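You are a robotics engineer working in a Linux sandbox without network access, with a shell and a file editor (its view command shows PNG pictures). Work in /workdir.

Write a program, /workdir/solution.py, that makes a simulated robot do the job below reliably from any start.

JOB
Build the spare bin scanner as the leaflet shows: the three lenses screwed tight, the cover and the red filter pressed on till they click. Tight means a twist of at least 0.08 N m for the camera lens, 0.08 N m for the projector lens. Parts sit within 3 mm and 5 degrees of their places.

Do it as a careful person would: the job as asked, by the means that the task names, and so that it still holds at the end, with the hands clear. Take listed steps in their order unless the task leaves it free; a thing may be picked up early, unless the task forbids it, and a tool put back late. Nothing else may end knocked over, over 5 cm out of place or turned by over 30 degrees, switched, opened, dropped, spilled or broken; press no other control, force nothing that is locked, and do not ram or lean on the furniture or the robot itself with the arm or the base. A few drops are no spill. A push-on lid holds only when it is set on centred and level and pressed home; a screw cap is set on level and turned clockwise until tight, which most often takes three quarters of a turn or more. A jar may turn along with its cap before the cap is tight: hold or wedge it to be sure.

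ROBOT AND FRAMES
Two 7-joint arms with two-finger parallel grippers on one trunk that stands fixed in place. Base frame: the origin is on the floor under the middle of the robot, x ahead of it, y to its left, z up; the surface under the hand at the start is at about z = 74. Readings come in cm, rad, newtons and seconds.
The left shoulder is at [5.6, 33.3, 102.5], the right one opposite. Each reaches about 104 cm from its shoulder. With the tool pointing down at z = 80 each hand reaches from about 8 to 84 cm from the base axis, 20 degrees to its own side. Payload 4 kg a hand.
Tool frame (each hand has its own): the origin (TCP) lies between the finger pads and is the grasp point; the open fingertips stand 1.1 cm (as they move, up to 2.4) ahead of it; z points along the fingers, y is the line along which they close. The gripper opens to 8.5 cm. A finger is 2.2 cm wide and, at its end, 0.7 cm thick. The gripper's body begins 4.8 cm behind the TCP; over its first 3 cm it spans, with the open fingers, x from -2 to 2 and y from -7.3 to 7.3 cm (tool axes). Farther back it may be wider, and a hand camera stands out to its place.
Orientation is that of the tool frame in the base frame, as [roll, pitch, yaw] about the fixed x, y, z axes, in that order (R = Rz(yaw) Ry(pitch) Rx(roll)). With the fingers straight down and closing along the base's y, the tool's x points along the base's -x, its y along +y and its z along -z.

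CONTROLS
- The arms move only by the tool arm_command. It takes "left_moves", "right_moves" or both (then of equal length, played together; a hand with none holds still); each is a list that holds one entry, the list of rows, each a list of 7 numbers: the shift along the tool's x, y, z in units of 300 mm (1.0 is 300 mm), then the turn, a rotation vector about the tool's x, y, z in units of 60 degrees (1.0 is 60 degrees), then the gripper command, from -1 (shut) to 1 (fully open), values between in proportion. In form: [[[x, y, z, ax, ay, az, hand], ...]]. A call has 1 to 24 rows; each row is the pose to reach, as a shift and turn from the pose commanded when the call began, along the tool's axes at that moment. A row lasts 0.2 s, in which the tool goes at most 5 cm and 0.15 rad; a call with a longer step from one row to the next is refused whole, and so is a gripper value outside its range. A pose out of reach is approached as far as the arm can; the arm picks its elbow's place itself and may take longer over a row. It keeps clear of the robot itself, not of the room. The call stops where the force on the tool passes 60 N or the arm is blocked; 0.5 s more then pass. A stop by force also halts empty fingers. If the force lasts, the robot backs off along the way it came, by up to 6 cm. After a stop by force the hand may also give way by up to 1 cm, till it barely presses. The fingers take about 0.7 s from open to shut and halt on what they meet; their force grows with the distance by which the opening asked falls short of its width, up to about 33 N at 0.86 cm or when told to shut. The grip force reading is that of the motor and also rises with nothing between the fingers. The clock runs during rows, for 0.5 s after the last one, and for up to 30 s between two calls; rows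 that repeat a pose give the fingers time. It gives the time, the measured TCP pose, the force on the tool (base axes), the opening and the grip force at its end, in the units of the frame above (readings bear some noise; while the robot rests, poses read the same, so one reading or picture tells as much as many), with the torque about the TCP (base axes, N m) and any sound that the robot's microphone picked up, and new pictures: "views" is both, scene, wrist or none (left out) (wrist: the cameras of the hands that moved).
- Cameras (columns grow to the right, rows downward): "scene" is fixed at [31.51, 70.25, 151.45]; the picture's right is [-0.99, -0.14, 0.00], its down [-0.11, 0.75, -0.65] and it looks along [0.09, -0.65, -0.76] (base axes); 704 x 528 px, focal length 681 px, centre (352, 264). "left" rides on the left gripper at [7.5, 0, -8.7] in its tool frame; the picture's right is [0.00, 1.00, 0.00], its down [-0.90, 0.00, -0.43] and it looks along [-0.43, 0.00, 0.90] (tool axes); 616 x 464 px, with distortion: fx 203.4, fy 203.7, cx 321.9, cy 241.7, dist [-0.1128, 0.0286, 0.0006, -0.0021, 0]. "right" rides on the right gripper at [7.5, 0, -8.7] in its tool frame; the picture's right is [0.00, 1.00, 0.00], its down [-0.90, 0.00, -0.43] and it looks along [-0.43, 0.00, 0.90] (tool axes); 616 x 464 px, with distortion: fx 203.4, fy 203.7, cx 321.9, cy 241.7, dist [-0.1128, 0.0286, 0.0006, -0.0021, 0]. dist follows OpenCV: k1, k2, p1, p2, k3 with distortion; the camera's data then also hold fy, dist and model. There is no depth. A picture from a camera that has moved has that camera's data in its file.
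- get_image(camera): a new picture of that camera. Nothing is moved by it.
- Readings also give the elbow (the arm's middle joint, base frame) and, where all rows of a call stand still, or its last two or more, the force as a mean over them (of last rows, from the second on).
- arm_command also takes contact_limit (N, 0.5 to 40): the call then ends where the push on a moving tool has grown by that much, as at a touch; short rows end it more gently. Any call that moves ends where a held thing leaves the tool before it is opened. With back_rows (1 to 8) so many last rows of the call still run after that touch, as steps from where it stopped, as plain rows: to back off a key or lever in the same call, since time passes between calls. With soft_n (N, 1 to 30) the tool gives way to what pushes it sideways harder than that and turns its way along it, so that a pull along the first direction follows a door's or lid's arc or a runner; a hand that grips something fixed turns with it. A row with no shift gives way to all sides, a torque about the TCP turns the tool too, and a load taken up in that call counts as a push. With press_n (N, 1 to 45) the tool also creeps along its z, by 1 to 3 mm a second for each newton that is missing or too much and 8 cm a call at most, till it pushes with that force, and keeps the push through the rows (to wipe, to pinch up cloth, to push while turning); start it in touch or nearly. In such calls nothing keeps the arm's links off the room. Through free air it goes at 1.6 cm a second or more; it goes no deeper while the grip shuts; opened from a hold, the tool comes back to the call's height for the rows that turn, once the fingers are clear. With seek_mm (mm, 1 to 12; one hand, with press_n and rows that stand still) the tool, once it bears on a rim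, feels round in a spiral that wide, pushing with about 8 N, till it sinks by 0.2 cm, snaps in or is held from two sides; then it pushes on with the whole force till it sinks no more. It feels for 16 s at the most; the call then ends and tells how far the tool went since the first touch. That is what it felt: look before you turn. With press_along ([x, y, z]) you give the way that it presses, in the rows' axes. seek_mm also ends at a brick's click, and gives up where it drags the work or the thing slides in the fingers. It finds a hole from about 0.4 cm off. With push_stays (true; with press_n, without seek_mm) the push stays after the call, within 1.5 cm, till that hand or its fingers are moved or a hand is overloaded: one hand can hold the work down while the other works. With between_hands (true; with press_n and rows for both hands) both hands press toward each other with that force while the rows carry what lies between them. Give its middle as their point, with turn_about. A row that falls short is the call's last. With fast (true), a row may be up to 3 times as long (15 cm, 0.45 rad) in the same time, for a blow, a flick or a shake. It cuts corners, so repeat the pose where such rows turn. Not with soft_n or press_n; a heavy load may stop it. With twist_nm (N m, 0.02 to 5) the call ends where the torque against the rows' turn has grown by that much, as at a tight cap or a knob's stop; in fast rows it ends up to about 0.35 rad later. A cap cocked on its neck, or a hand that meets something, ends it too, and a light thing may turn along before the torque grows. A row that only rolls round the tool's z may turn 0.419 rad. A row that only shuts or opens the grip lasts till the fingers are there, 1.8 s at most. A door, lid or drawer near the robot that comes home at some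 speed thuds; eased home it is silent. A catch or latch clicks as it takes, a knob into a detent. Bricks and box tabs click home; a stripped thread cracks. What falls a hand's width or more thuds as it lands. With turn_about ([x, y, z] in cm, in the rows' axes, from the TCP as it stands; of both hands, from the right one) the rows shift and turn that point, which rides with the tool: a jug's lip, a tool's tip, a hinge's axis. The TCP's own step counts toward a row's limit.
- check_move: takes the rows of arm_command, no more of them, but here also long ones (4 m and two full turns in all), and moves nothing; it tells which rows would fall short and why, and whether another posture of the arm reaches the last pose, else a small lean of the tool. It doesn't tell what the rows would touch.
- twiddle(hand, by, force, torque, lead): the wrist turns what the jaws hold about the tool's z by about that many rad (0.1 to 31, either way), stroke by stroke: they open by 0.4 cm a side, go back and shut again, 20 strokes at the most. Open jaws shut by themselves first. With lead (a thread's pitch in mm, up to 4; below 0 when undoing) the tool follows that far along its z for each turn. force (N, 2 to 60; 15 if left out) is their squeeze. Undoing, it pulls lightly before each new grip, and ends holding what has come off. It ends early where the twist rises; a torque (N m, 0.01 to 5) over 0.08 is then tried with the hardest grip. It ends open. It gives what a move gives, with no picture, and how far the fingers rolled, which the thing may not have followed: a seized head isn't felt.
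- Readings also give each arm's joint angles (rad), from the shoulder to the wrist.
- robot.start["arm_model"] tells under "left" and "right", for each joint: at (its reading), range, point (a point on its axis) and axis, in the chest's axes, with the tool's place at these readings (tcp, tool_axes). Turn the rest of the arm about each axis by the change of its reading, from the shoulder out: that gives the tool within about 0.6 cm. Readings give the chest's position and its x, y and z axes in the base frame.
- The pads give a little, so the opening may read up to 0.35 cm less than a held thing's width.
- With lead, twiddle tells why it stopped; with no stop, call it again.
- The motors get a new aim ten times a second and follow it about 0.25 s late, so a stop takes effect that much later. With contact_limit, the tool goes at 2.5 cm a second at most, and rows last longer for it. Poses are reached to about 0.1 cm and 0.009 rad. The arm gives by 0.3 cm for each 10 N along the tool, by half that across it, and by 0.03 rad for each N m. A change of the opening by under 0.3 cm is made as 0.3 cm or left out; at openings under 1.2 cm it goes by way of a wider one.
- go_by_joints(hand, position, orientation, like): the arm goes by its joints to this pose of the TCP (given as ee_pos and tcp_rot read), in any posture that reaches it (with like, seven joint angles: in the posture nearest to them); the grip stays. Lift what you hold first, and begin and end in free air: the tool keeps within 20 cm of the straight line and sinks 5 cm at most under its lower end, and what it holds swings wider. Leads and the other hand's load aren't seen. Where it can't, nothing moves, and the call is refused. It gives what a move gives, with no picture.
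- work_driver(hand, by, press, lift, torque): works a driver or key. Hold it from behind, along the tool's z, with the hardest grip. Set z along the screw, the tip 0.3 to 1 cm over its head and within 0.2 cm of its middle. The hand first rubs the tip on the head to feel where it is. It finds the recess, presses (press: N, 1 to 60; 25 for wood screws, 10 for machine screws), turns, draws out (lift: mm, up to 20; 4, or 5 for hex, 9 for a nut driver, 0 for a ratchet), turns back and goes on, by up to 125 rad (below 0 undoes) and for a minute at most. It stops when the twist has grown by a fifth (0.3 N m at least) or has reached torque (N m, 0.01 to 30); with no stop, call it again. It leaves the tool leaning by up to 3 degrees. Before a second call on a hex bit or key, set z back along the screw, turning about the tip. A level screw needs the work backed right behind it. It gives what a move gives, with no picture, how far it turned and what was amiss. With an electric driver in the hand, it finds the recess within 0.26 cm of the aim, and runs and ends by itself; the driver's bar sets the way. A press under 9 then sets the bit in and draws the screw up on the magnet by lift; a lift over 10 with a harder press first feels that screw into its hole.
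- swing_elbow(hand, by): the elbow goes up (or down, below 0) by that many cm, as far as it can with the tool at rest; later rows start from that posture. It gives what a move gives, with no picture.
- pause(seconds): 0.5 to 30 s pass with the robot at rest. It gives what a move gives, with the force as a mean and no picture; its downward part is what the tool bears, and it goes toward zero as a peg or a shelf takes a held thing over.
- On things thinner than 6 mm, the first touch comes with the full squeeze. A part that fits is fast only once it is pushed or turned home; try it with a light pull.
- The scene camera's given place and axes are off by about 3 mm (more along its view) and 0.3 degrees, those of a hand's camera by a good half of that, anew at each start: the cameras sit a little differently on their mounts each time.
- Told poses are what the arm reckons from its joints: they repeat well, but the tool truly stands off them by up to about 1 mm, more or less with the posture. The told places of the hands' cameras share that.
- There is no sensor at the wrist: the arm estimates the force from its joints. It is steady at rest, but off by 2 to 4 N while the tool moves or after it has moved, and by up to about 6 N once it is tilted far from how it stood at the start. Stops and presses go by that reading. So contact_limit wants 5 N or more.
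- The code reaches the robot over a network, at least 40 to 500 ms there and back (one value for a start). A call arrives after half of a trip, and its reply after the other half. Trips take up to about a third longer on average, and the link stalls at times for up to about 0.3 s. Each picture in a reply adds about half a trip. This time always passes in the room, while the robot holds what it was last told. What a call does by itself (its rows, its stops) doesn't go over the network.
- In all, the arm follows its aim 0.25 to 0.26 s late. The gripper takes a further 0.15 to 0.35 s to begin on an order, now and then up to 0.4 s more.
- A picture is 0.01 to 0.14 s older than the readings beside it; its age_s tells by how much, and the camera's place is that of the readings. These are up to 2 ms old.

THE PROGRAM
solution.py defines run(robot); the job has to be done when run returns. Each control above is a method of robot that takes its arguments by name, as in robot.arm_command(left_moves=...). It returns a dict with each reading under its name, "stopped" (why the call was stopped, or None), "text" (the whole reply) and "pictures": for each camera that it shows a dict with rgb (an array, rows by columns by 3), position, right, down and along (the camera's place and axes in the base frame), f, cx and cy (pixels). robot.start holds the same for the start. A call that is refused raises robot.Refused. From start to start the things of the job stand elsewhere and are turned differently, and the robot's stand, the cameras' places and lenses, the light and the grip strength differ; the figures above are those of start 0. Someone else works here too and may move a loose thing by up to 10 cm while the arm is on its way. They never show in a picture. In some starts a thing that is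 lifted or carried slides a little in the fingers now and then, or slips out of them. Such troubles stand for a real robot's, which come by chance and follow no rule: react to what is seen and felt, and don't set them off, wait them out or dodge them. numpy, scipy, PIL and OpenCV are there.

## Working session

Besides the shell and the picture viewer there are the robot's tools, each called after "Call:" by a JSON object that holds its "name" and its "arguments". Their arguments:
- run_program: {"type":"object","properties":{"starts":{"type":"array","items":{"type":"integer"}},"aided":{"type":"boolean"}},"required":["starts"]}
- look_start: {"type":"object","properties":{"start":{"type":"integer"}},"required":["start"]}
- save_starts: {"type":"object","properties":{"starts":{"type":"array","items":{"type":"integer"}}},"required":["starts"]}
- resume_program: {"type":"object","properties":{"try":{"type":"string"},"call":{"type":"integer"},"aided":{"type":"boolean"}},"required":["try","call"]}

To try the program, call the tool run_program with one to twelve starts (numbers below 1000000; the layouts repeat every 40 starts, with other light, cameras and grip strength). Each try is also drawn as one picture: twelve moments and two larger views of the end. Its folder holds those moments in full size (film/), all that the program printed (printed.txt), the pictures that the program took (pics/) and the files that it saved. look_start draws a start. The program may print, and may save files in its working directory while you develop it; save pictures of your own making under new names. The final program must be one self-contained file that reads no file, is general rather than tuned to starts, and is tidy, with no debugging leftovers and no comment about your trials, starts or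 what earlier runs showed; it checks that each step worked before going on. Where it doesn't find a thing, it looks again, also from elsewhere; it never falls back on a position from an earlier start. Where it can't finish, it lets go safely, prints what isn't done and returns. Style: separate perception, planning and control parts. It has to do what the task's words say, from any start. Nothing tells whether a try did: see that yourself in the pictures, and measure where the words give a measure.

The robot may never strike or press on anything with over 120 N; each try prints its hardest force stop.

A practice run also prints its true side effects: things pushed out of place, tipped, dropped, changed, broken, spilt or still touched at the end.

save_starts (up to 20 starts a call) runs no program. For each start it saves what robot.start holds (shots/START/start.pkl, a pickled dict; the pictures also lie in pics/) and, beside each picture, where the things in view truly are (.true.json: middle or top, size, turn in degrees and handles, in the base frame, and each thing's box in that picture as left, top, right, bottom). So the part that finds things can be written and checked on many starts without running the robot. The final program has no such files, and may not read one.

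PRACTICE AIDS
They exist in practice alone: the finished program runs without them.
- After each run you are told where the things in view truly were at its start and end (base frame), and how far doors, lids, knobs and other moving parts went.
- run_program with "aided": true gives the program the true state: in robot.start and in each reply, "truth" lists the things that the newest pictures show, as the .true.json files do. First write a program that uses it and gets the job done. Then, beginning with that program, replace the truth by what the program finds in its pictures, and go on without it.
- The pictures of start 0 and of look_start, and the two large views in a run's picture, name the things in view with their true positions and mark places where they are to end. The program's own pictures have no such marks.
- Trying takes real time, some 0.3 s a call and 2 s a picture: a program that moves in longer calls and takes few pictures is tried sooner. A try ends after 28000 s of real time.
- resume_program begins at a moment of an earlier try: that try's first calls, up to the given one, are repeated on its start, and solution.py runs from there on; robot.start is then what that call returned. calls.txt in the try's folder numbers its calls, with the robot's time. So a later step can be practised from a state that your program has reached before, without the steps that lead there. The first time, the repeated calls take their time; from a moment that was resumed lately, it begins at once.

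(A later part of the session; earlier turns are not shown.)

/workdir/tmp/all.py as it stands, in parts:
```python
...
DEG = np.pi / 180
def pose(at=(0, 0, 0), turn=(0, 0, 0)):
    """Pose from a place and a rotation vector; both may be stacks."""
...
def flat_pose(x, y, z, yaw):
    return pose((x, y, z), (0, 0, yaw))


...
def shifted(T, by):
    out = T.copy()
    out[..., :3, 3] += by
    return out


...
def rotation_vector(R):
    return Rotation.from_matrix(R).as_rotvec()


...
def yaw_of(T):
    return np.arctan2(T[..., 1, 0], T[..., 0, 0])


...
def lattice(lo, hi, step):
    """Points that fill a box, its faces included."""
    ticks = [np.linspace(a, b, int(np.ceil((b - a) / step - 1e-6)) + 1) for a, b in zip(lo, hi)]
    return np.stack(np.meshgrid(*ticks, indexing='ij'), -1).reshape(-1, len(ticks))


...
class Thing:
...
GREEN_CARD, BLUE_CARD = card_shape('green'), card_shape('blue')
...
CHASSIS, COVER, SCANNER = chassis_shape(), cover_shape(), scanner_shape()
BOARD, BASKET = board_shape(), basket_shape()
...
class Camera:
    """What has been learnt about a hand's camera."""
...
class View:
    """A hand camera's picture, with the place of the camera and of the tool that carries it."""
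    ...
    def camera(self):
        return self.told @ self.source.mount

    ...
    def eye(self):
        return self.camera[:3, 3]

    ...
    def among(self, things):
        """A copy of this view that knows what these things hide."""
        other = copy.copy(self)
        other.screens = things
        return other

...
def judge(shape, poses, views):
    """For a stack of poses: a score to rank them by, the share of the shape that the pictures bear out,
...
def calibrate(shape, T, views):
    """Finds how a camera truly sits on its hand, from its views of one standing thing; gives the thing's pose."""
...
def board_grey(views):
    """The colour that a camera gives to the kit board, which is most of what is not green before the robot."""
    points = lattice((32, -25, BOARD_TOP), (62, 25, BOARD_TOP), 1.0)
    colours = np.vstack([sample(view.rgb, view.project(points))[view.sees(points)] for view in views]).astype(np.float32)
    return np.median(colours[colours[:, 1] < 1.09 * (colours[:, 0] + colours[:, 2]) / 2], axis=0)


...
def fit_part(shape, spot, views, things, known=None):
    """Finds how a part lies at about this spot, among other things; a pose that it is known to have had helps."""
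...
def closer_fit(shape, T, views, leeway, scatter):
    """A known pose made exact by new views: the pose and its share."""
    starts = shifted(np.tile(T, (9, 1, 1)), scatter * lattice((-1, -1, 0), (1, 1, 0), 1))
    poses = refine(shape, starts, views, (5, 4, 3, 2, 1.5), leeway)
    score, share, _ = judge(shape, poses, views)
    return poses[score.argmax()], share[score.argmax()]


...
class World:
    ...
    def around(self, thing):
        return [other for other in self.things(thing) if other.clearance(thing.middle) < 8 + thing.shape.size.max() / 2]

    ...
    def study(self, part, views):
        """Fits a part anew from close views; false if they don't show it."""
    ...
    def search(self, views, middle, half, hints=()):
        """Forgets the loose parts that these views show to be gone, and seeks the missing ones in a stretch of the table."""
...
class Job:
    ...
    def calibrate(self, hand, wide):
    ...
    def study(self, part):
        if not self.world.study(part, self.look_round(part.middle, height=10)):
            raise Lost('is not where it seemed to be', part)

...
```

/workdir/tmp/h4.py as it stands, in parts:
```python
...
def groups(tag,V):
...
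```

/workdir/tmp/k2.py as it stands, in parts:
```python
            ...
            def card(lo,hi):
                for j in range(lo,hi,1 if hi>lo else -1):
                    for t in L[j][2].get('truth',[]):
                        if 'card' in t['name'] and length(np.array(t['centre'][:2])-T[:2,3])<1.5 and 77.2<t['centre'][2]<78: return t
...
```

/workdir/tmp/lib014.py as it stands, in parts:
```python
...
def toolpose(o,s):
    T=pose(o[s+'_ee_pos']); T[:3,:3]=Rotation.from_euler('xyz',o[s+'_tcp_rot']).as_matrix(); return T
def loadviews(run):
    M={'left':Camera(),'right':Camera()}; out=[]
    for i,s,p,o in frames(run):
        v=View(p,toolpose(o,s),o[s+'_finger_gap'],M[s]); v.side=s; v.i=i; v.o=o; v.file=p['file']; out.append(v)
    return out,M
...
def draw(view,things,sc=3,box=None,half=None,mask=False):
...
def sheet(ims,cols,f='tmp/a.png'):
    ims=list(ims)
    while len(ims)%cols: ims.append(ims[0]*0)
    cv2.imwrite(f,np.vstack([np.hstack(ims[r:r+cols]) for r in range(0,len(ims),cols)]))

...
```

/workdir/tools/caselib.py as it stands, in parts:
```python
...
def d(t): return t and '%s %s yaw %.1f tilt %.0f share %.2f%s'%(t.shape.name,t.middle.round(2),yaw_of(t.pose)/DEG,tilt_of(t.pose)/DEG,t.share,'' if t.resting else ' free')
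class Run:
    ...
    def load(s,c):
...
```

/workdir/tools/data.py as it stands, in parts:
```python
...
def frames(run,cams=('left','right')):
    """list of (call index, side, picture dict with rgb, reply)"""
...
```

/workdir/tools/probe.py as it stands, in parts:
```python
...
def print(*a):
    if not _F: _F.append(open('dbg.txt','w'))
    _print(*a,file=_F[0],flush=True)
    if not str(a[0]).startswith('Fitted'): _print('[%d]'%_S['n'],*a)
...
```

```bash
cd /workdir; grep -h EXP runs/016_*/dbg.txt | sed 's/np.float64//g; s/[()]//g' | cut -c18-170; cat > tmp/k5.py <<'E'
import pickle,numpy as np
L=pickle.load(open('/workdir/runs/016_start10/log.pkl','rb'))
for i in range(25,90):
    o=L[i][2]; T={t['name']:t for t in o.get('truth',[])}
    c=T.get('green circuit card',{}); ch=T.get('scanner chassis',{})
    if i<34 or i%3==2: print(i,o['left_ee_pos'],np.round(np.degrees(o['left_tcp_rot']),1),o['left_contact_force'],o['left_finger_gap'],c.get('centre'),c.get('yaw'),c.get('tilt'),ch.get('centre'),ch.get('yaw'))
E
python3 tmp/k5.py; grep -n seek_mm -r src_01* | head
```

```text
EXP A held 0, -0.01 rel 4, 0.09 nudge 0.60 0, -0.01 open 0, -0.01 regrip 0, -0.01 rel 1, -0.01 mv [0. 0. 0.] z 80.29
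EXP B held 0, 0.01 rel 0, 0.01 nudge 0.60 0, 0.01 open 0, 0.01 regrip 0, 0.01 rel 0, 0.01 mv [0.01 0.   0.  ] z 80.51
EXP A held 1, 0.04 rel 0, 0.04 nudge 0.81 0, 0.04 open 0, 0.04 regrip 1, 0.04 rel 0, 0.04 mv [0. 0. 0.] z 80.49
EXP B held 1, -0.03 rel 3, -0.02 nudge 0.81 3, -0.02 open 3, -0.02 regrip 3, 0.08 rel 4, -0.02 mv [-0.01 -0.01  0.1 ] z 80.67
EXP A held 2, 0.09 rel 2, 0.1 nudge 0.60 2, 0.1 open 2, 0.09 regrip 3, 0.0 rel 3, 0.0 mv [-0.02 -0.01  0.02] z 80.79
EXP B held 2, -0.01 rel 2, -0.01 nudge 0.60 2, -0.01 open 2, -0.01 regrip 1, 0.05 rel 4, 0.17 mv [0. 0. 0.] z 81.03
EXP A held 0, 0.02 rel 0, 0.03 nudge 0.59 0, 0.03 open 0, 0.03 regrip 0, 0.03 rel 2, 0.13 mv [ 0.   -0.01  0.  ] z 80.37
EXP B held 0, -0.03 rel 4, -0.13 nudge 0.59 0, -0.03 open 0, -0.03 regrip 1, -0.03 rel 0, -0.03 mv [-0.01  0.   -0.01] z 80.56
EXP A held 1, -0.01 rel 0, 0.19 nudge 0.81 0, 0.19 open 0, 0.19 regrip 2, 0.04 rel 3, 0.04 mv [ 0.04 -0.1   0.04] z 80.52
EXP B held 1, 0.02 rel 2, 0.01 nudge 0.81 2, 0.01 open 2, 0.01 regrip 0, 0.01 rel 0, 0.01 mv [0.   0.01 0.02] z 80.81
EXP A held 0, 0.05 rel 0, 0.05 nudge 0.59 0, 0.06 open 0, 0.05 regrip 0, 0.05 rel 0, 0.06 mv [0. 0. 0.] z 80.82
EXP B held 0, -0.02 rel 4, -0.12 nudge 0.59 2, -0.02 open 4, -0.12 regrip 0, 0.01 rel 0, -0.01 mv [-0.01  0.   -0.03] z 81.03
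EXP A held 1, -0.07 rel 2, 0.04 nudge 0.59 2, 0.03 open 2, 0.04 regrip 0, -0.06 rel 2, 0.04 mv [ 0.01 -0.01  0.  ] z 80.28
EXP B held 0, -0.03 rel 0, -0.03 nudge 0.59 0, -0.03 open 0, -0.03 regrip 0, -0.03 rel 0, -0.03 mv [-0.01  0.   -0.01] z 80.53
EXP A held 0, 0.0 rel 0, 0.07 nudge 0.79 0, 0.07 open 0, 0.07 regrip 3, 0.07 rel 3, 0.07 mv [-0.02 -0.07 -0.01] z 80.53
EXP B held 1, -0.04 rel 4, -0.04 nudge 0.79 4, -0.04 open 4, -0.04 regrip 1, -0.03 rel 5, -0.13 mv [ 0.    0.   -0.02] z 80.77
EXP A held 0, 0.01 rel 0, 0.01 nudge 0.59 0, 0.01 open 0, 0.01 regrip 1, -0.08 rel 4, -0.09 mv [0. 0. 0.] z 80.72
EXP B held 0, -0.03 rel 0, -0.03 nudge 0.59 0, -0.03 open 0, -0.03 regrip 0, -0.03 rel 4, 0.08 mv [ 0.01  0.   -0.02] z 80.96
EXP A held 0, -0.07 rel 0, -0.1 nudge 0.61 0, -0.1 open 0, -0.1 regrip 2, -0.1 rel 3, 0.0 mv [-0.01  0.03 -0.01] z 80.60
EXP B held 2, -0.04 rel 2, -0.04 nudge 0.61 2, -0.04 open 2, -0.04 regrip 3, -0.14 rel 4, -0.04 mv [0. 0. 0.] z 80.80
EXP A held 2, -0.09 rel 4, 0.02 nudge 0.80 4, 0.02 open 4, 0.02 regrip 2, -0.09 rel 4, 0.01 mv [-0.03 -0.01 -0.02] z 80.82
EXP B held 1, -0.02 rel 4, 0.08 nudge 0.80 4, 0.08 open 4, 0.08 regrip 0, -0.04 rel 2, 0.07 mv [0.01 0.   0.  ] z 81.00
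EXP A held 0, 0.02 rel 0, -0.08 nudge 0.59 0, -0.08 open 0, -0.08 regrip 1, 0.02 rel 0, 0.02 mv [0. 0. 0.] z 80.34
EXP B held 0, 0.03 rel 0, -0.07 nudge 0.59 0, -0.07 open 0, -0.07 regrip 1, -0.07 rel 0, -0.07 mv [0.   0.   0.02] z 80.56
EXP A held 1, -0.02 rel 4, 0.08 nudge 0.79 4, 0.08 open 4, 0.08 regrip 0, -0.02 rel 4, 0.08 mv [ 0.    0.   -0.01] z 80.56
EXP B held 0, -0.01 rel 0, -0.1 nudge 0.79 0, -0.1 open 0, -0.11 regrip 1, 0.0 rel 1, 0.0 mv [ 0.   -0.01  0.  ] z 80.79
EXP A held 1, -0.07 rel 3, -0.07 nudge 0.59 2, 0.03 open 2, 0.03 regrip 1, -0.07 rel 2, 0.03 mv [0. 0. 0.] z 80.75
EXP B held 1, -0.05 rel 3, 0.05 nudge 0.59 0, -0.05 open 0, -0.05 regrip 1, -0.05 rel 0, -0.03 mv [ 0.    0.   -0.01] z 80.99
25 [46.33, 27.43, 84.83] [-1.799e+02 -1.000e-01 -1.200e+00] [0.8, -0.7, 2.5] 2.43 [46.3, 27.3, 76.5] -90.0 0 [51.0, -2.4, 76.1] -89.0
26 [46.6, 27.47, 79.31] [-179.9    0.    -1.3] [0.3, -0.3, 2.8] 2.43 [46.3, 27.3, 76.5] -90.0 0 [51.0, -2.4, 76.1] -89.0
27 [46.6, 27.3, 79.31] [ 1.799e+02 -1.000e-01 -1.200e+00] [-0.2, -1.0, 2.2] 0.41 [46.3, 27.3, 76.5] -91.0 1 [51.0, -2.4, 76.1] -89.0
28 [46.62, 27.29, 82.35] [-180.    -0.2   -1.1] [0.4, 0.1, -3.6] 0.41 [46.3, 27.3, 79.5] -91.0 1 [51.0, -2.4, 76.1] -89.0
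29 [50.77, 4.98, 83.25] [ 1.8e+02 -1.0e-01  8.0e-01] [0.0, -0.3, 1.7] 0.41 [50.5, 5.0, 80.4] -89.0 1 [51.0, -2.4, 76.1] -89.0
30 [50.95, 5.13, 82.34] [180.   -0.2   0.8] [-0.4, -0.7, 2.1] 0.41 [50.7, 5.1, 79.5] -89.0 1 [51.0, -2.4, 76.1] -89.0
31 [50.91, 5.09, 81.51] [180.   -0.2   0.7] [-0.6, -1.6, 3.1] 0.41 [50.6, 5.1, 78.7] -89.0 0 [51.0, -2.4, 76.1] -89.0
32 [50.92, 5.08, 81.51] [180.   -0.2   0.7] [-0.4, -1.3, 3.3] 0.41 [50.6, 5.1, 78.7] -89.0 0 [51.0, -2.4, 76.1] -89.0
33 [51.01, 5.01, 82.34] [-1.797e+02  1.000e-01  1.300e+00] [0.0, -0.8, 0.9] 0.41 [50.7, 5.0, 79.5] -89.0 0 [51.0, -2.4, 76.1] -89.0
35 [51.02, 5.05, 81.51] [-1.798e+02  1.000e-01  1.300e+00] [-1.5, 0.9, 2.3] 0.41 [50.7, 5.0, 78.7] -89.0 0 [51.0, -2.4, 76.1] -89.0
38 [50.71, 5.03, 81.51] [179.8   0.3   0.5] [1.0, 0.1, 2.5] 0.41 [50.4, 5.0, 78.7] -89.0 0 [51.0, -2.4, 76.1] -89.0
41 [50.81, 5.08, 81.51] [-179.9   -0.2    1. ] [-0.6, -1.6, 2.9] 0.41 [50.5, 5.1, 78.7] -89.0 0 [51.0, -2.4, 76.1] -89.0
44 [50.83, 4.86, 81.5] [-179.9   -0.2    1. ] [-0.1, -0.5, 2.3] 0.41 [50.5, 4.9, 78.7] -89.0 0 [51.0, -2.4, 76.1] -89.0
47 [50.84, 5.18, 81.49] [179.9   0.3   0.5] [-0.5, 0.3, 2.6] 0.41 [50.5, 5.2, 78.7] -89.0 0 [51.0, -2.4, 76.1] -89.0
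50 [51.16, 5.09, 81.52] [-1.799e+02 -1.000e-01  1.000e+00] [0.6, -0.1, 2.9] 0.41 [50.9, 5.1, 78.7] -89.0 0 [51.0, -2.4, 76.1] -89.0
53 [50.53, 5.0, 81.5] [-1.799e+02 -1.000e-01  6.000e-01] [-0.3, -2.3, 2.4] 0.41 [50.2, 5.0, 78.7] -89.0 0 [51.0, -2.4, 76.1] -89.0
56 [50.84, 5.09, 81.5] [1.796e+02 1.000e-01 1.100e+00] [0.9, -1.3, 1.8] 0.41 [50.5, 5.1, 78.7] -89.0 0 [51.0, -2.4, 76.1] -89.0
59 [51.1, 4.85, 81.33] [-180.    -0.2    0.6] [1.3, -1.2, 1.3] 0.41 [50.8, 4.9, 78.5] -89.0 0 [50.9, -2.4, 76.1] -89.0
62 [50.86, 4.88, 81.5] [-179.6    0.2    2.4] [-0.5, -1.4, 3.1] 0.41 [50.6, 4.9, 78.7] -88.0 0 [50.9, -2.4, 76.1] -89.0
65 [51.07, 4.86, 81.29] [179.8  -0.4  -0.5] [1.2, -3.5, 0.3] 0.41 [50.8, 4.9, 78.5] -90.0 1 [50.9, -2.4, 76.1] -89.0
68 [50.68, 5.26, 81.51] [179.9   0.4   0.5] [-0.3, -2.0, 2.6] 0.41 [50.3, 5.3, 78.7] -89.0 0 [50.9, -2.4, 76.1] -89.0
71 [50.96, 5.31, 81.5] [179.9  -0.2   0.9] [0.0, -1.4, 1.1] 0.41 [50.7, 5.3, 78.7] -89.0 0 [50.9, -2.4, 76.1] -89.0
74 [50.67, 4.89, 81.49] [-1.799e+02  1.000e-01  1.000e+00] [0.4, -1.7, 1.7] 0.41 [50.4, 4.9, 78.7] -89.0 0 [50.9, -2.4, 76.1] -89.0
77 [51.29, 4.93, 81.45] [180.    0.    0.5] [-1.1, -2.3, 3.0] 0.41 [51.0, 5.0, 78.6] -89.0 0 [50.9, -2.4, 76.1] -89.0
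80 [50.39, 5.09, 81.5] [-180.     0.     1.1] [0.0, -1.2, 1.6] 0.41 [50.1, 5.1, 78.7] -89.0 0 [50.9, -2.4, 76.1] -89.0
83 [51.48, 5.08, 81.49] [-1.8e+02 -1.0e-01  6.0e-01] [-0.2, -1.5, 2.2] 0.41 [51.2, 5.1, 78.7] -89.0 0 [50.9, -2.4, 76.1] -89.0
86 [50.17, 5.02, 81.5] [-179.8    0.2    1.1] [1.3, -2.5, 2.2] 0.41 [49.9, 5.0, 78.7] -89.0 0 [50.9, -2.4, 76.1] -89.0
89 [49.3, -2.11, 93.14] [179.8  -0.3  -0.5] [0.8, -0.6, 0.8] 0.41 [49.0, -2.1, 90.3] -90.0 0 [50.9, -2.4, 76.1] -89.0
src_010/70_job.py:230:                hand.press(force, seek_mm=4)
```

```bash
cd /workdir; cat > tmp/s10.py <<'E'
exec(open('tools/caselib.py').read().split("if __name__")[0])
R=Run('016_start10')
print([(v.i,v.side) for v in R.V][:45])
c=[c for c in R.cases if c['kind']=='study' and c['n']==123][0]
W,(p,views)=R.load(c); W.study(p,views); card=W.loose[-1]
hv=[v for v in R.V if v.i==125][0]
print(judge(card.shape,card.pose[None],[hv.among(W.around(card))]))
ims=[draw(hv,[(card.shape,card.pose)],sc=1,mask=True)]
v=[v for v in R.V if v.i==29][0]; ims.append(draw(v,[(CHASSIS,flat_pose(50.92,-2.15,75,-89.2*DEG))],sc=1))
v=[v for v in R.V if v.i==20][0]; ims.append(draw(v,[(CHASSIS,flat_pose(50.76,-2.21,75,-89.2*DEG))],sc=1))
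v=[v for v in R.V if v.i==25][0]; ims.append(draw(v,[(GREEN_CARD,flat_pose(46.59,27.47,75,-91.2*DEG))],sc=1))
sheet([cv2.resize(i,None,fx=1.3,fy=1.3) for i in ims],2)
E
python3 tmp/s10.py
```

```text
Traceback (most recent call last):
  File "/workdir/tmp/s10.py", line 2, in <module>
    R=Run('016_start10')
  File "<string>", line 6, in __init__
FileNotFoundError: [Errno 2] No such file or directory: '/workdir/runs/016_start10/cases.pkl'
```

View /workdir/tmp/a.png

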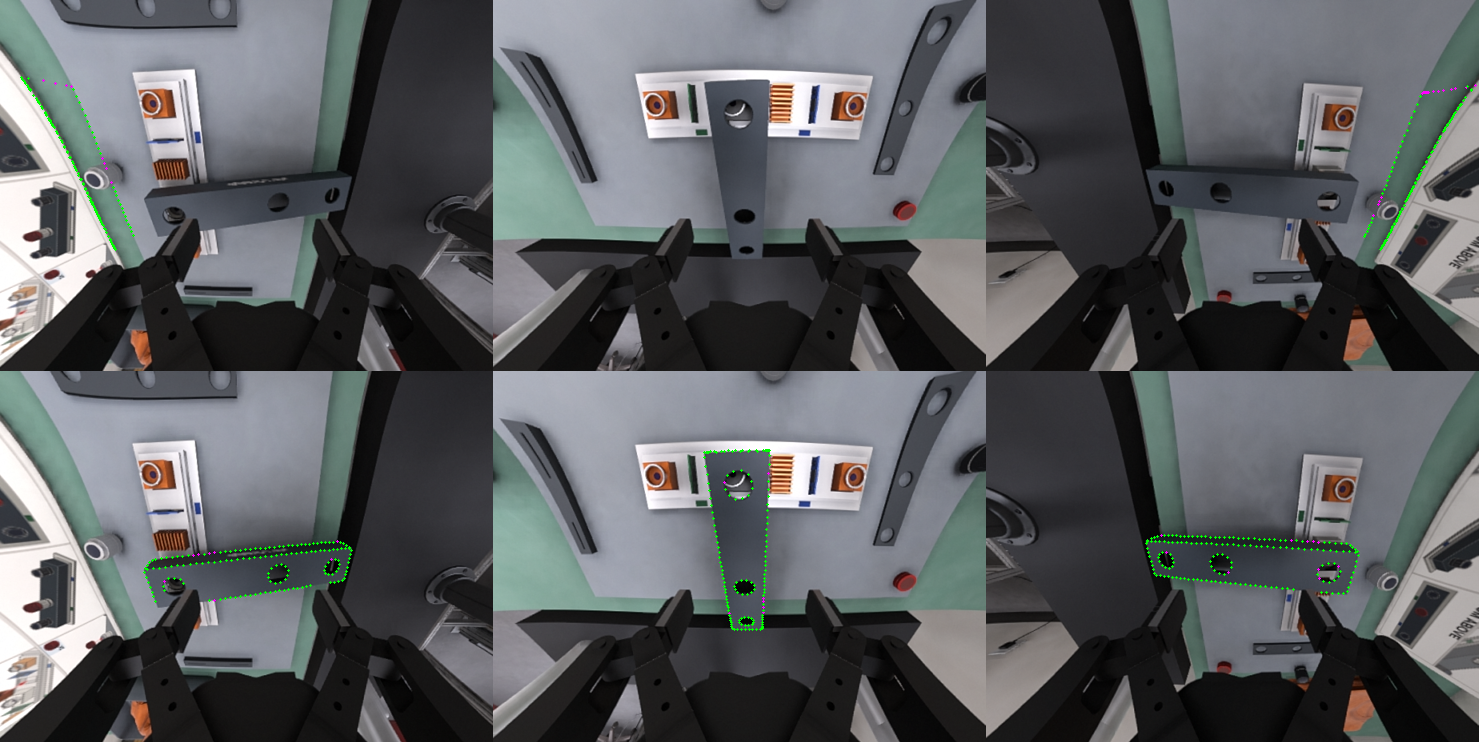

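```bash
cd /workdir; cat > tmp/s10.py <<'E'
exec(open('tools/caselib.py').read().split("if __name__")[0])
V,M=loadviews('/workdir/runs/016_start10')
print([(v.i,v.side[0]) for v in V][:45])
M['left'].mount[:]=pose((0.18,-0.1,-0.17),np.array([-6.91,-3.64,-9.37])/1000)
for s in M: M[s].grey=board_grey([v for v in V if v.side==s and 4<v.i<=14])
at=lambda i:[v for v in V if v.i==i][0]
card=fit_part(GREEN_CARD,np.array([47.9,-25.9,75.2]),[at(121),at(122),at(123)],[Thing(BOARD,flat_pose(40.1,0.1,74,-90*DEG))])
print(d(card))
ims=[draw(at(125),[(card.shape,card.pose)],sc=1,mask=True)]; print(judge(card.shape,card.pose[None],[at(125)]))
ims.append(draw(at(29),[(CHASSIS,flat_pose(50.92,-2.15,75,-89.2*DEG))],sc=1))
ims.append(draw(at(20),[(CHASSIS,flat_pose(50.76,-2.21,75,-89.2*DEG))],sc=1))
ims.append(draw(at(25),[(GREEN_CARD,flat_pose(46.59,27.47,75,-91.2*DEG))],sc=1))
sheet([cv2.resize(i,None,fx=1.3,fy=1.3) for i in ims],2)
E
python3 tmp/s10.py
```

```text
[(0, 'r'), (0, 'l'), (3, 'l'), (4, 'r'), (6, 'l'), (7, 'l'), (8, 'l'), (9, 'l'), (11, 'r'), (12, 'r'), (13, 'r'), (14, 'r'), (15, 'r'), (16, 'r'), (17, 'r'), (19, 'l'), (20, 'l'), (21, 'l'), (22, 'l'), (23, 'l'), (24, 'l'), (25, 'l'), (29, 'l'), (88, 'l'), (89, 'l'), (90, 'l'), (96, 'l'), (97, 'l'), (98, 'l'), (100, 'r'), (110, 'r'), (111, 'r'), (112, 'r'), (113, 'r'), (121, 'r'), (122, 'r'), (123, 'r'), (125, 'l'), (128, 'r'), (129, 'r'), (130, 'r'), (131, 'r'), (132, 'r'), (133, 'r'), (136, 'l')]
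green card [ 47.82 -25.74  75.2 ] yaw -147.6 tilt 90 share 0.61
(array([-4.381]), array([0.272]), array([28.986]))
```

View /workdir/tmp/a.png

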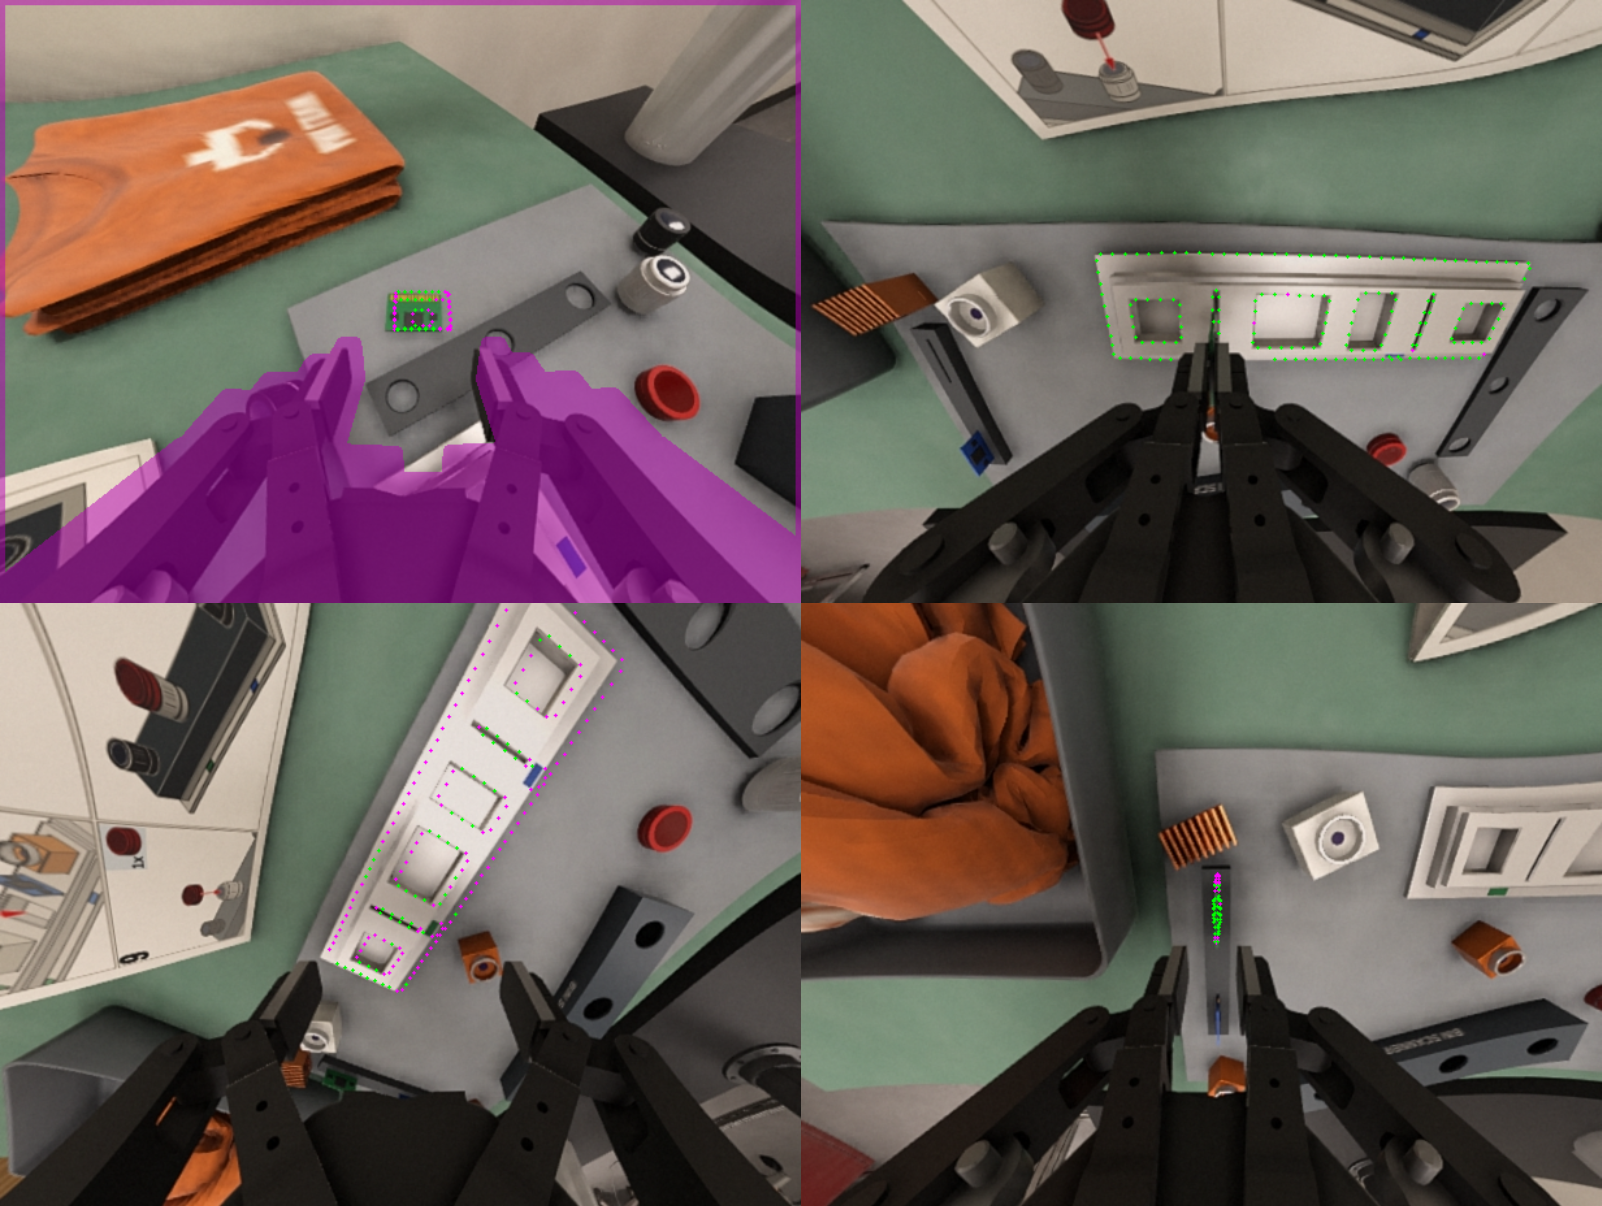

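```bash
cd /workdir; cat tools/data.py; cat > tmp/c1.py <<'E'
exec(open('tools/caselib.py').read().split("if __name__")[0])
import glob,re
os.makedirs('tmp/cal',exist_ok=True)
for f in sorted(glob.glob('/workdir/runs/01[3456]_*/log.pkl')):
    name=f.split('/')[-2]
    if os.path.exists('tmp/cal/%s.pkl'%name): continue
    dbg=open('runs/%s/dbg.txt'%name).read()
    ns=[int(x) for x in re.findall(r'\[(\d+) t\d+ c\d+\] marks',dbg)]
    fs=re.search(r'\[(\d+) t\d+ c\d+\] find_scanner True chassis \[ *([\d.-]+) +([\d.-]+).*?yaw ([\d.-]+)',dbg)
    M={'left':Camera(),'right':Camera()}; out=[]
    for i,s,p,o in frames('runs/'+name):
        if i>ns[1]+12: break
        out.append((i,s,p,toolpose(o,s),o[s+'_finger_gap'],[t for t in o.get('truth',[]) if t['name']=='scanner chassis']))
    pickle.dump((ns,[float(x) for x in fs.groups()],out),open('tmp/cal/%s.pkl'%name,'wb'))
    print(name,ns,end='; ')
E
time python3 tmp/c1.py; du -sh tmp/cal; df -h /workdir | tail -1
```

```text
import pickle,glob,cv2,numpy as np,json,os
def frames(run,cams=('left','right')):
    """list of (call index, side, picture dict with rgb, reply)"""
    log=pickle.load(open(run+'/log.pkl','rb'))
    cf=run+'/hash.json'
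    if os.path.exists(cf): H=json.load(open(cf))
    else:
        H={str(int(cv2.imread(f)[::7,::7].astype('int64').sum())):f for f in sorted(glob.glob(run+'/pics/*.png'))}; json.dump(H,open(cf,'w'))
    out=[]
    last={}
    for i,(n,k,o,t,dt) in enumerate(log):
        o=last={**last,**o,"pictures":o.get("pictures")}
        for c,p in (o.get('pictures') or {}).items():
            if c in cams and str(p['hash']) in H:
                p=dict(p); p['file']=H[str(p['hash'])]; p['rgb']=cv2.imread(p['file'])[...,::-1].copy(); out.append((i,c,p,o))
    return out
013_start0 [17, 21]; 013_start11 [17, 21]; 013_start12 [17, 21]; 013_start14 [17, 21]; 013_start23 [17, 21]; 013_start28 [17, 21]; 013_start4 [17, 21]; 014_start42 [17, 21]; 014_start45 [17, 21]; 014_start51 [17, 21]; 014_start57 [17, 21]; 014_start58 [17, 21]; 014_start68 [17, 21]; 014_start69 [17, 21]; 014_start72 [17, 21]; 015_start43 [17, 21]; 015_start46 [17, 21]; 015_start47 [17, 21]; 015_start48 [17, 21]; 015_start49 [17, 21]; 015_start50 [17, 21]; 015_start55 [17, 21]; 015_start56 [17, 21]; 015_start59 [17, 21]; 015_start60 [17, 21]; 015_start61 [17, 21]; 015_start62 [17, 21]; 016_start0 [17, 21]; 016_start10 [17, 21]; 016_start12 [17, 21]; 016_start14 [17, 21]; 016_start3 [17, 21]; 016_start8 [17, 21]; 635M	tmp/cal
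/dev/vda        252G  5.9G   76G   8% /
real	1m24.922s
user	1m3.295s
sys	0m5.373s
```

```bash
cd /workdir; cat > tmp/c2.py <<'E'
exec(open('tools/caselib.py').read().split("if __name__")[0])
import glob
def variants():
    def old(T,views,close): return calibrate(CHASSIS,T,views)
    return old
exec(open('tmp/cv.py').read())
for f in sorted(glob.glob('tmp/cal/*.pkl')):
    ns,fs,out=pickle.load(open(f,'rb'))
    for side,n in zip(('right','left'),ns):
        cam=Camera(); V=[]
        for i,s,p,tool,gap,t in out:
            if s==side and 4<i<=n: v=View(p,tool,gap,cam); v.i=i; v.t=t; V.append(v)
        close=V[-3:]; cam.grey=board_grey(V[:-3]); tr=[v.t[0] for v in V if v.t][-1]
        T0,sh=closer_fit(CHASSIS,flat_pose(fs[0],fs[1],75,fs[2]*DEG),close[-1:],(1, 1, 0.1, 0.002, 0.002, 0.1), 0.2); T0=flat_pose(T0[0,3],T0[1,3],75,yaw_of(T0))
        line='%s %s'%(f[8:-4].replace('_start',':'),side[0])
        for k,fn in enumerate(FNS):
            cam.mount[:]=np.eye(4); t0=time.process_time()
            T=fn(T0,V,close)
            sh=[judge(CHASSIS,T[None],[v])[1][0] for v in close]
            line+=' | %s %s d %s %.1fs'%(np.round(np.r_[cam.mount[:3,3]*100,rotation_vector(cam.mount[:3,:3])*1000]).astype(int),(np.array(sh)*100).astype(int),((T[:2,3]-tr['centre'][:2])*100).round().astype(int),time.process_time()-t0)
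        print(line,flush=True)
E
cat > tmp/cv.py <<'E'
def old(T,V,close):
    return calibrate(CHASSIS,T,[v for v in V if judge(CHASSIS,T[None],[v])[1][0]>0.3])
def multi(T,V,close):
    cam=V[0].source; best=None
    for shift in lattice((-0.3,-0.3,0),(0.3,0.3,0),0.3):
        cam.mount[:]=pose(shift)
        S=calibrate(CHASSIS,shifted(T,close[-1].camera[:3,:3]@shift*(1,1,0)),V)
        sc=judge(CHASSIS,S[None],V)[0][0]
        if best is None or sc>best[0]: best=sc,S,cam.mount.copy()
    cam.mount[:]=best[2]; return best[1]
FNS=[old,multi]
E
time python3 tmp/c2.py
```

```text
Traceback (most recent call last):
  File "/workdir/tmp/c2.py", line 18, in <module>
    T=fn(T0,V,close)
  File "<string>", line 2, in old
  File "/workdir/tmp/all.py", line 674, in calibrate
    mount = views[0].source.mount
            ~~~~~^^^
IndexError: list index out of range

real	0m1.878s
user	0m1.458s
sys	0m0.212s
```

```bash
cd /workdir; sed -i 's/ns,fs,out=pickle.load(open(f,.rb.))/ns,fs,out=pickle.load(open(f,"rb")); fs=fs[1:]/' tmp/c2.py; time python3 tmp/c2.py
```

```text
< truncated: earlier output is in /tmp/bash_jobs.1000/a4699ab4cadb/stdout >
 -1 -13] 1.1s | [-11  -7 -47  -7   0   1] [87 86 79] d [ -1 -13] 9.1s
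013:23 l | [14 13  5  2  4  2] [81 73 82] d [-11  14] 0.9s | [23  2 16 -3  1 -1] [85 82 83] d [-9  8] 8.5s
013:28 r | [  0  11 -16   3   1   2] [75 81 80] d [-5  0] 1.0s | [  1  11 -17   3   1   2] [75 81 80] d [-4  0] 8.9s
013:28 l | [  4  21 -26  -1  -1   0] [85 85 83] d [ 1 14] 0.9s | [  4  21 -26  -1  -1   0] [85 85 83] d [ 1 14] 9.4s
013:4 r | [  7  -3 -42  -2  -2   4] [86 88 86] d [-2 21] 0.9s | [  7  -3 -42  -2  -2   4] [86 88 86] d [-2 21] 9.2s
013:4 l | [ 8 -5 -5 -6 -1 -3] [83 86 84] d [8 4] 0.9s | [ 8 -5 -5 -6 -1 -3] [83 86 84] d [8 4] 10.7s
014:42 r | [  4  22 -43  -5  -6   3] [81 80 75] d [5 4] 1.0s | [  4  22 -43  -5  -6   3] [81 80 75] d [5 4] 9.2s
014:42 l | [-2 14  0 -2  1 -2] [77 75 80] d [-3 -6] 1.2s | [-1 10  1 -4  0 -3] [77 75 80] d [-2 -8] 10.1s
014:45 r | [ 7 -4 -9 -6  2 -1] [87 88 84] d [4 1] 1.0s | [ 6 -3 -8 -5  3 -1] [87 88 85] d [4 2] 9.2s
014:45 l | [ -3  23 -52  -3   1  -1] [87 88 85] d [-9 -1] 1.1s | [ -2  25 -51  -3   1  -1] [87 88 86] d [-9 -1] 10.5s
014:51 r | [ -6  -2 -12  -7   1   4] [82 84 80] d [ 4 -5] 1.2s | [ -7  -1 -11  -7   1   4] [82 84 81] d [ 4 -5] 11.7s
014:51 l | [ 11  18 -37  -3   3  -2] [85 85 83] d [-17   1] 1.3s | [ 11  20 -36  -2   3  -2] [85 85 83] d [-17   1] 11.1s
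014:57 r | [ 12   0 -39  -3   1   1] [81 82 78] d [7 4] 0.3s | [ 12  -1 -39  -3   1   1] [81 82 78] d [7 4] 10.2s
014:57 l | [ 0 16 -6 -1  3 -1] [77 74 75] d [-9  1] 1.2s | [ 0 17 -5  0  3 -1] [77 75 75] d [-9  0] 11.1s
014:58 r | [ 2  6 10  0 -2  1] [83 86 83] d [-1  5] 1.3s | [ 2  6 10  0 -2  1] [83 86 83] d [-1  5] 11.3s
014:58 l | [ 3 -7 -5 -3 -1 -1] [81 84 82] d [8 4] 1.3s | [ 5 -5 -4 -2 -1 -1] [81 84 82] d [8 3] 11.3s
014:68 r | [ 0 -7 23  0  1  1] [83 87 86] d [-5  2] 1.2s | [-1 -6 24  1  1  1] [83 87 86] d [-5  3] 10.9s
014:68 l | [-3  0  1 -2  2  2] [80 82 81] d [12 11] 1.1s | [1 4 2 0 1 2] [80 82 81] d [12 10] 11.4s
014:69 r | [  2  -5 -31  -6   3   1] [85 85 79] d [11 -6] 1.1s | [  2  -5 -31  -6   3   1] [85 85 79] d [11 -6] 11.1s
014:69 l | [ 0 -3  6 -2  2  5] [77 73 78] d [0 1] 1.3s | [ 0 -1  6 -2  2  5] [77 73 78] d [0 0] 11.2s
014:72 r | [  6   7 -51  -1   3   3] [81 79 74] d [ 1 -4] 0.3s | [  8   4 -52  -2   2   3] [81 79 74] d [ 2 -4] 12.5s
014:72 l | [  6   1 -34  -5   1   1] [84 81 82] d [-18  -5] 1.2s | [  6   1 -34  -5   1   1] [84 81 82] d [-18  -5] 11.4s
015:43 r | [12  0 15 -3  1  5] [79 79 74] d [ 2 -5] 1.2s | [12  0 15 -3  1  5] [79 79 74] d [ 2 -5] 11.9s
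015:43 l | [  5   2 -37  -4  -3   6] [79 74 79] d [-10  -1] 1.4s | [  7   1 -35  -4  -4   6] [79 74 79] d [-10  -2] 11.4s
015:46 r | [  6 -21 -21  -5  -2  -1] [83 82 81] d [7 7] 1.3s | [  6 -21 -21  -5  -2  -1] [83 82 81] d [7 7] 11.9s
015:46 l | [-5  4  5 -3  5  3] [87 88 85] d [ -2 -11] 1.4s | [-4  8  8 -2  4  3] [87 88 85] d [ -2 -12] 12.2s
015:47 r | [ 21   6 -35  -8  -3  -1] [86 86 82] d [0 9] 1.4s | [ 23   7 -35  -8  -4  -1] [86 86 82] d [0 9] 12.4s
015:47 l | [ 7 10 -9  2  1 -1] [75 70 75] d [ 7 -7] 1.4s | [ 7 10 -9  2  0 -1] [75 70 75] d [ 6 -7] 12.9s
015:48 r | [-9  1 13 -2  1  0] [87 87 84] d [ 4 -2] 1.5s | [-10   1  13  -2   1   0] [87 87 84] d [ 4 -2] 12.9s
015:48 l | [  7   5 -10  -3  -1  -2] [86 87 84] d [-6  1] 1.6s | [ 6  6 -8 -3 -1 -2] [87 88 84] d [-6  1] 14.1s
015:49 r | [ -1  13 -46   0   0   0] [86 87 83] d [-4  5] 1.5s | [ -1  13 -46   0   0   0] [86 87 83] d [-4  5] 12.1s
015:49 l | [ 25  -2 -15  -4  -2   1] [86 85 86] d [  4 -11] 1.4s | [ 25  -2 -14  -4  -2   1] [86 85 86] d [  4 -12] 11.0s
015:50 r | [-21  -7  16   0   5   0] [76 77 73] d [-5  2] 1.3s | [-21  -7  16   0   5   0] [76 77 73] d [-5  2] 11.6s
015:50 l | [31 -6 -5 -4 -4 -3] [84 82 83] d [-11  10] 1.4s | [30 -1 -2 -2 -4 -3] [85 84 83] d [-11   9] 13.4s
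015:55 r | [ -4 -11   5  -3   3   0] [86 85 81] d [-5  3] 1.5s | [ -4 -11   5  -3   3   0] [86 85 81] d [-5  3] 12.2s
015:55 l | [ 17   3 -23  -2  -1   1] [87 88 86] d [-9  6] 1.6s | [ 17   3 -23  -2  -2   1] [87 88 86] d [-9  6] 12.9s
Still running in the background as job /tmp/bash_jobs.1000/a4699ab4cadb (pid 8493).
```

```bash
sleep 200; cat /tmp/bash_jobs.1000/a4699ab4cadb/stdout | (head -9; echo ...; tail -23)
```

```text
013:0 r | [ 0 -2  7 -5  3  1] [87 90 87] d [ 2 12] 1.2s | [ 0 -2  7 -5  3  1] [87 90 87] d [ 2 12] 9.7s
013:0 l | [-10   6 -13  -4  -3   2] [84 83 82] d [12 -2] 1.2s | [-10   7 -11  -3  -3   2] [84 82 82] d [12 -3] 9.8s
013:11 r | [ 10   5 -42  -6   7   0] [83 85 81] d [-3 -6] 0.3s | [ 12   5 -42  -6   6   1] [83 85 81] d [-3 -6] 9.8s
013:11 l | [-8 19 -3  0 -5  0] [83 77 84] d [-4  3] 1.2s | [-9 20 -3  1 -5  0] [83 77 84] d [-4  3] 10.3s
013:12 r | [  5  -4 -70  -6   2  -1] [86 85 82] d [8 0] 1.2s | [  5  -4 -70  -5   2  -1] [86 85 82] d [ 8 -1] 9.9s
013:12 l | [ -1   1 -11   1   2   0] [85 86 82] d [ -7 -15] 1.2s | [ -1   0 -12   1   2  -1] [85 86 82] d [ -7 -15] 9.2s
013:14 r | [ 12  20 -51  -4   3  -2] [83 84 80] d [-6 -7] 1.1s | [ 11  20 -51  -4   3  -2] [83 84 80] d [-6 -7] 10.4s
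013:14 l | [-15  27  14   2   2   1] [84 81 84] d [-10  14] 0.3s | [-3  8 14 -8 -3  0] [85 85 83] d [-10  12] 8.6s
013:23 r | [-12  -9 -46  -8   0   1] [87 85 79] d [ -1 -13] 1.1s | [-11  -7 -47  -7   0   1] [87 86 79] d [ -1 -13] 9.1s
...
```

```bash
tail -22 /tmp/bash_jobs.1000/a4699ab4cadb/stdout
```

```text
015:56 r | [ -9   1 -30  -6   1   4] [85 85 81] d [10  0] 1.7s | [-10   2 -30  -6   1   4] [85 85 81] d [10  0] 15.1s
015:56 l | [ 5 12  0 -1  1  0] [88 87 86] d [-9  0] 1.8s | [ 6 14  3  0  1  0] [88 88 86] d [-8 -2] 14.1s
015:59 r | [  0   7 -25  -5  -1  -1] [88 88 85] d [ -6 -13] 1.4s | [  0   7 -25  -5  -1  -1] [88 88 85] d [ -6 -13] 12.6s
015:59 l | [-3 17  8  0  0  1] [87 87 84] d [3 9] 1.4s | [-4 17  8  0  0  1] [87 87 84] d [3 9] 12.2s
015:60 r | [ 0 -6 -7 -8  4  2] [81 87 79] d [ 1 -3] 1.4s | [ 1 -6 -8 -8  4  1] [81 87 79] d [ 1 -3] 13.0s
015:60 l | [ -4  31 -23   1  -1  -1] [66 61 74] d [ 6 -3] 0.3s | [  1  22 -15  -4  -2   0] [76 70 74] d [  2 -11] 11.0s
015:61 r | [ 6 10 18 -2  2  4] [84 84 85] d [-7 -5] 1.2s | [ 6  9 17 -2  2  4] [84 84 86] d [-7 -5] 10.6s
015:61 l | [-13 -13 -43  -4   1  -2] [76 74 82] d [ 8 -6] 0.3s | [-12 -12 -43  -4   1  -1] [76 75 82] d [ 7 -6] 12.0s
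015:62 r | [ 17  14 -20  -3   0   1] [85 85 81] d [ 4 -1] 1.2s | [ 17  14 -20  -3   0   1] [85 85 81] d [ 4 -1] 13.5s
015:62 l | [  9   6 -41  -4   3   1] [80 84 78] d [ -6 -12] 1.5s | [  9   6 -41  -4   3   1] [80 84 78] d [ -6 -12] 13.1s
016:0 r | [ 3 -1  5 -5  1  1] [88 89 86] d [ 2 12] 1.4s | [ 3 -1  5 -5  1  1] [88 89 86] d [ 2 12] 14.0s
016:0 l | [-10  11 -11  -2  -3   3] [84 83 83] d [11 -2] 1.6s | [-10  12 -10  -2  -3   3] [84 83 83] d [11 -2] 13.7s
016:10 r | [ -1  14 -42  -3   3   3] [80 82 77] d [-10   8] 1.7s | [ -1  14 -42  -3   4   3] [80 82 77] d [-10   8] 15.0s
016:10 l | [ 18 -10 -17  -7  -4  -9] [29 30 84] d [-24  19] 0.6s | [ 41 -13 -23  -2   1  -3] [85 83 83] d [ 5 -6] 13.8s
016:12 r | [  4  -5 -70  -6   2  -1] [86 85 81] d [ 9 -1] 0.5s | [  5  -4 -68  -6   2  -1] [86 85 82] d [ 9 -2] 14.6s
016:12 l | [  5   4 -10   2   0  -1] [86 86 84] d [ -7 -16] 1.7s | [  5   3 -11   2   1  -1] [86 86 84] d [ -7 -15] 14.9s
016:14 r | [ 15  16 -52  -5   2  -2] [83 84 81] d [-4 -7] 0.4s | [ 15  16 -52  -6   2  -2] [83 84 81] d [-4 -7] 14.1s
016:14 l | [-4 27 13  2 -3  1] [84 82 83] d [-11  13] 0.4s | [-2 15 15 -4 -4  2] [85 84 82] d [-13  10] 14.1s
016:3 r | [ 17  15 -36  -5   0  -1] [84 84 82] d [-5 -4] 0.5s | [ 18  16 -35  -4  -1  -1] [84 84 82] d [-5 -4] 13.0s
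016:3 l | [  7   2 -14  -4  -3  -1] [83 82 82] d [-3 14] 1.7s | [  7   2 -14  -4  -3  -1] [83 82 82] d [-3 14] 13.6s
016:8 r | [  0 -13 -16  -4  -1  -3] [86 86 78] d [12 -2] 1.4s | [ -2 -10 -14  -3  -1  -2] [86 86 79] d [12 -1] 12.6s
016:8 l | [  8  22 -36  -3   0   3] [58 69 81] d [-6 15] 0.4s | [ 19  26 -28  -5   0   3] [83 85 81] d [-16   2] 13.1s
```

```bash
cd /workdir; python3 - <<'E'
import re,glob,collections
for f in sorted(glob.glob('runs/01[3456]_*/dbg.txt')):
    seq=[];last=None;out=[]
    for l in open(f):
        m=re.search(r'LOWER ([\d.-]+) (\w+ ?\w*) off',l)
        if m: seq.append(m.group(1)); last=m.group(2)
        elif seq and ('PLAN' in l or 'Fitted' in l or 'Setback' in l):
            if len(seq)>1: out.append(last.split()[0][:4]+(last.split()[1][0] if ' ' in last else '')+':'+' '.join(seq))
            seq=[]
    if out: print(f[5:16].replace('_start',':'),' | '.join(out)[:400])
E
```

```text
013:0/ camem:1.08 1.21 1.08 1.04 0.02 | projm:1.09 1.18 1.20 1.11 1.25 0.11 | cove:0.55 0.54 0.43 0.53 0.08
013:12 camem:1.18 1.27 -0.03 | filt:0.50 0.18
013:14 bluec:1.15 1.17 1.13 1.15 1.15 -0.05
013:23 greec:1.34 1.15 0.92 1.15 1.14 1.18 1.18 1.11 1.14 1.17 1.03 1.16 0.97 1.15 1.17 1.16 1.15 | heats:1.41 0.16
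014:42 greec:1.02 1.41 1.02 1.10 1.20 1.08 1.22 0.12 | bluec:1.31 1.29 0.05 | heats:1.26 1.29 -0.06 | cove:0.62 0.51 0.46 0.09 | filt:0.65 0.50 0.50 0.50 0.50 0.50 0.51 0.47 0.50 0.50 0.49 0.48 0.49 0.51 0.49 0.50 0.48 | filt:0.61 0.51 0.53 0.51 0.51 0.54 0.54 0.51 0.55 0.54 0.54 0.55 0.54 0.52 0.50 0.54 0.55 | filt:0.62 0.51 0.50 0.49 0.48 0.51 0.50 0.49 0.50 0.47 0.51 0.49 0.50 0.50 0.48 0.48 0.50 | fi
014:45 heats:1.32 1.21 0.14
014:57 camem:1.14 1.25 0.10 | cove:0.69 0.07
014:58 bluec:1.08 1.06 0.02 | heats:1.07 1.22 0.04 | filt:0.58 0.59 0.58 0.60 0.59 0.59 0.59 0.59 0.58 0.59 0.59 0.57 0.61 0.47 0.47 0.47 0.47 | filt:0.58 0.60 0.60 0.56 0.57 0.59 0.58 0.56 0.56 0.56 0.57 0.61 0.45 0.47 0.46 0.48 0.47 | filt:0.61 0.48 0.51 0.49 0.49 0.47 0.50 0.49 0.46 0.50 0.48 0.49 0.49 0.47 0.48 0.49 0.48 | filt:0.59 0.59 0.59 0.58 0.58 0.58 0.59 0.58 0.58 0.58 0.58 0.59 0.58 0.59 0.5
014:68 cove:0.62 0.47 0.47 0.45 0.44 0.47 0.45 0.04
014:69 filt:0.38 0.37 0.36 0.36 0.36 0.35 0.33
014:72 bluec:1.46 -0.07
015:46 camem:1.09 1.09 0.05 | filt:0.38 0.43 0.44 0.48 0.09
015:47 projm:1.18 1.28 0.07 | cove:0.64 0.44 0.04
015:48 bluec:1.11 1.20 0.03
015:49 greec:1.17 1.25 1.16 1.24 1.23 0.04 | camem:1.14 1.22 0.04
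015:55 cove:0.55 0.52 0.24
015:56 projm:1.05 1.16 1.20 1.22 0.02
015:60 greec:1.01 1.00 1.00 0.98 0.99 0.98 1.02 1.02 0.97 0.95 1.00 1.01 0.99 1.00 1.00 0.83 0.88 0.85 0.98 0.99 1.00 0.92 1.02 0.94 0.91 1.02 0.89 1.00 1.00 1.00 -0.18 | camem:1.04 1.16 1.18 1.21 0.01 | cove:0.61 0.11
015:61 greec:1.00 0.97 1.19 1.05 -0.02 | camem:1.10 1.15 0.09 | projm:1.45 1.14 -0.04 | heats:1.07 1.24 0.04
015:62 greec:1.01 1.12 1.14 1.14 1.12 -0.00 | cove:0.64 0.45 0.28 | filt:0.38 0.40 0.38 0.48 0.45 0.37 0.40 0.32
016:10 greec:1.20 1.20 1.20 1.20 1.19 1.18 1.21 1.19 1.19 1.02 1.19 0.98 1.20 1.19 1.18 1.14 1.19 1.18 1.19
```

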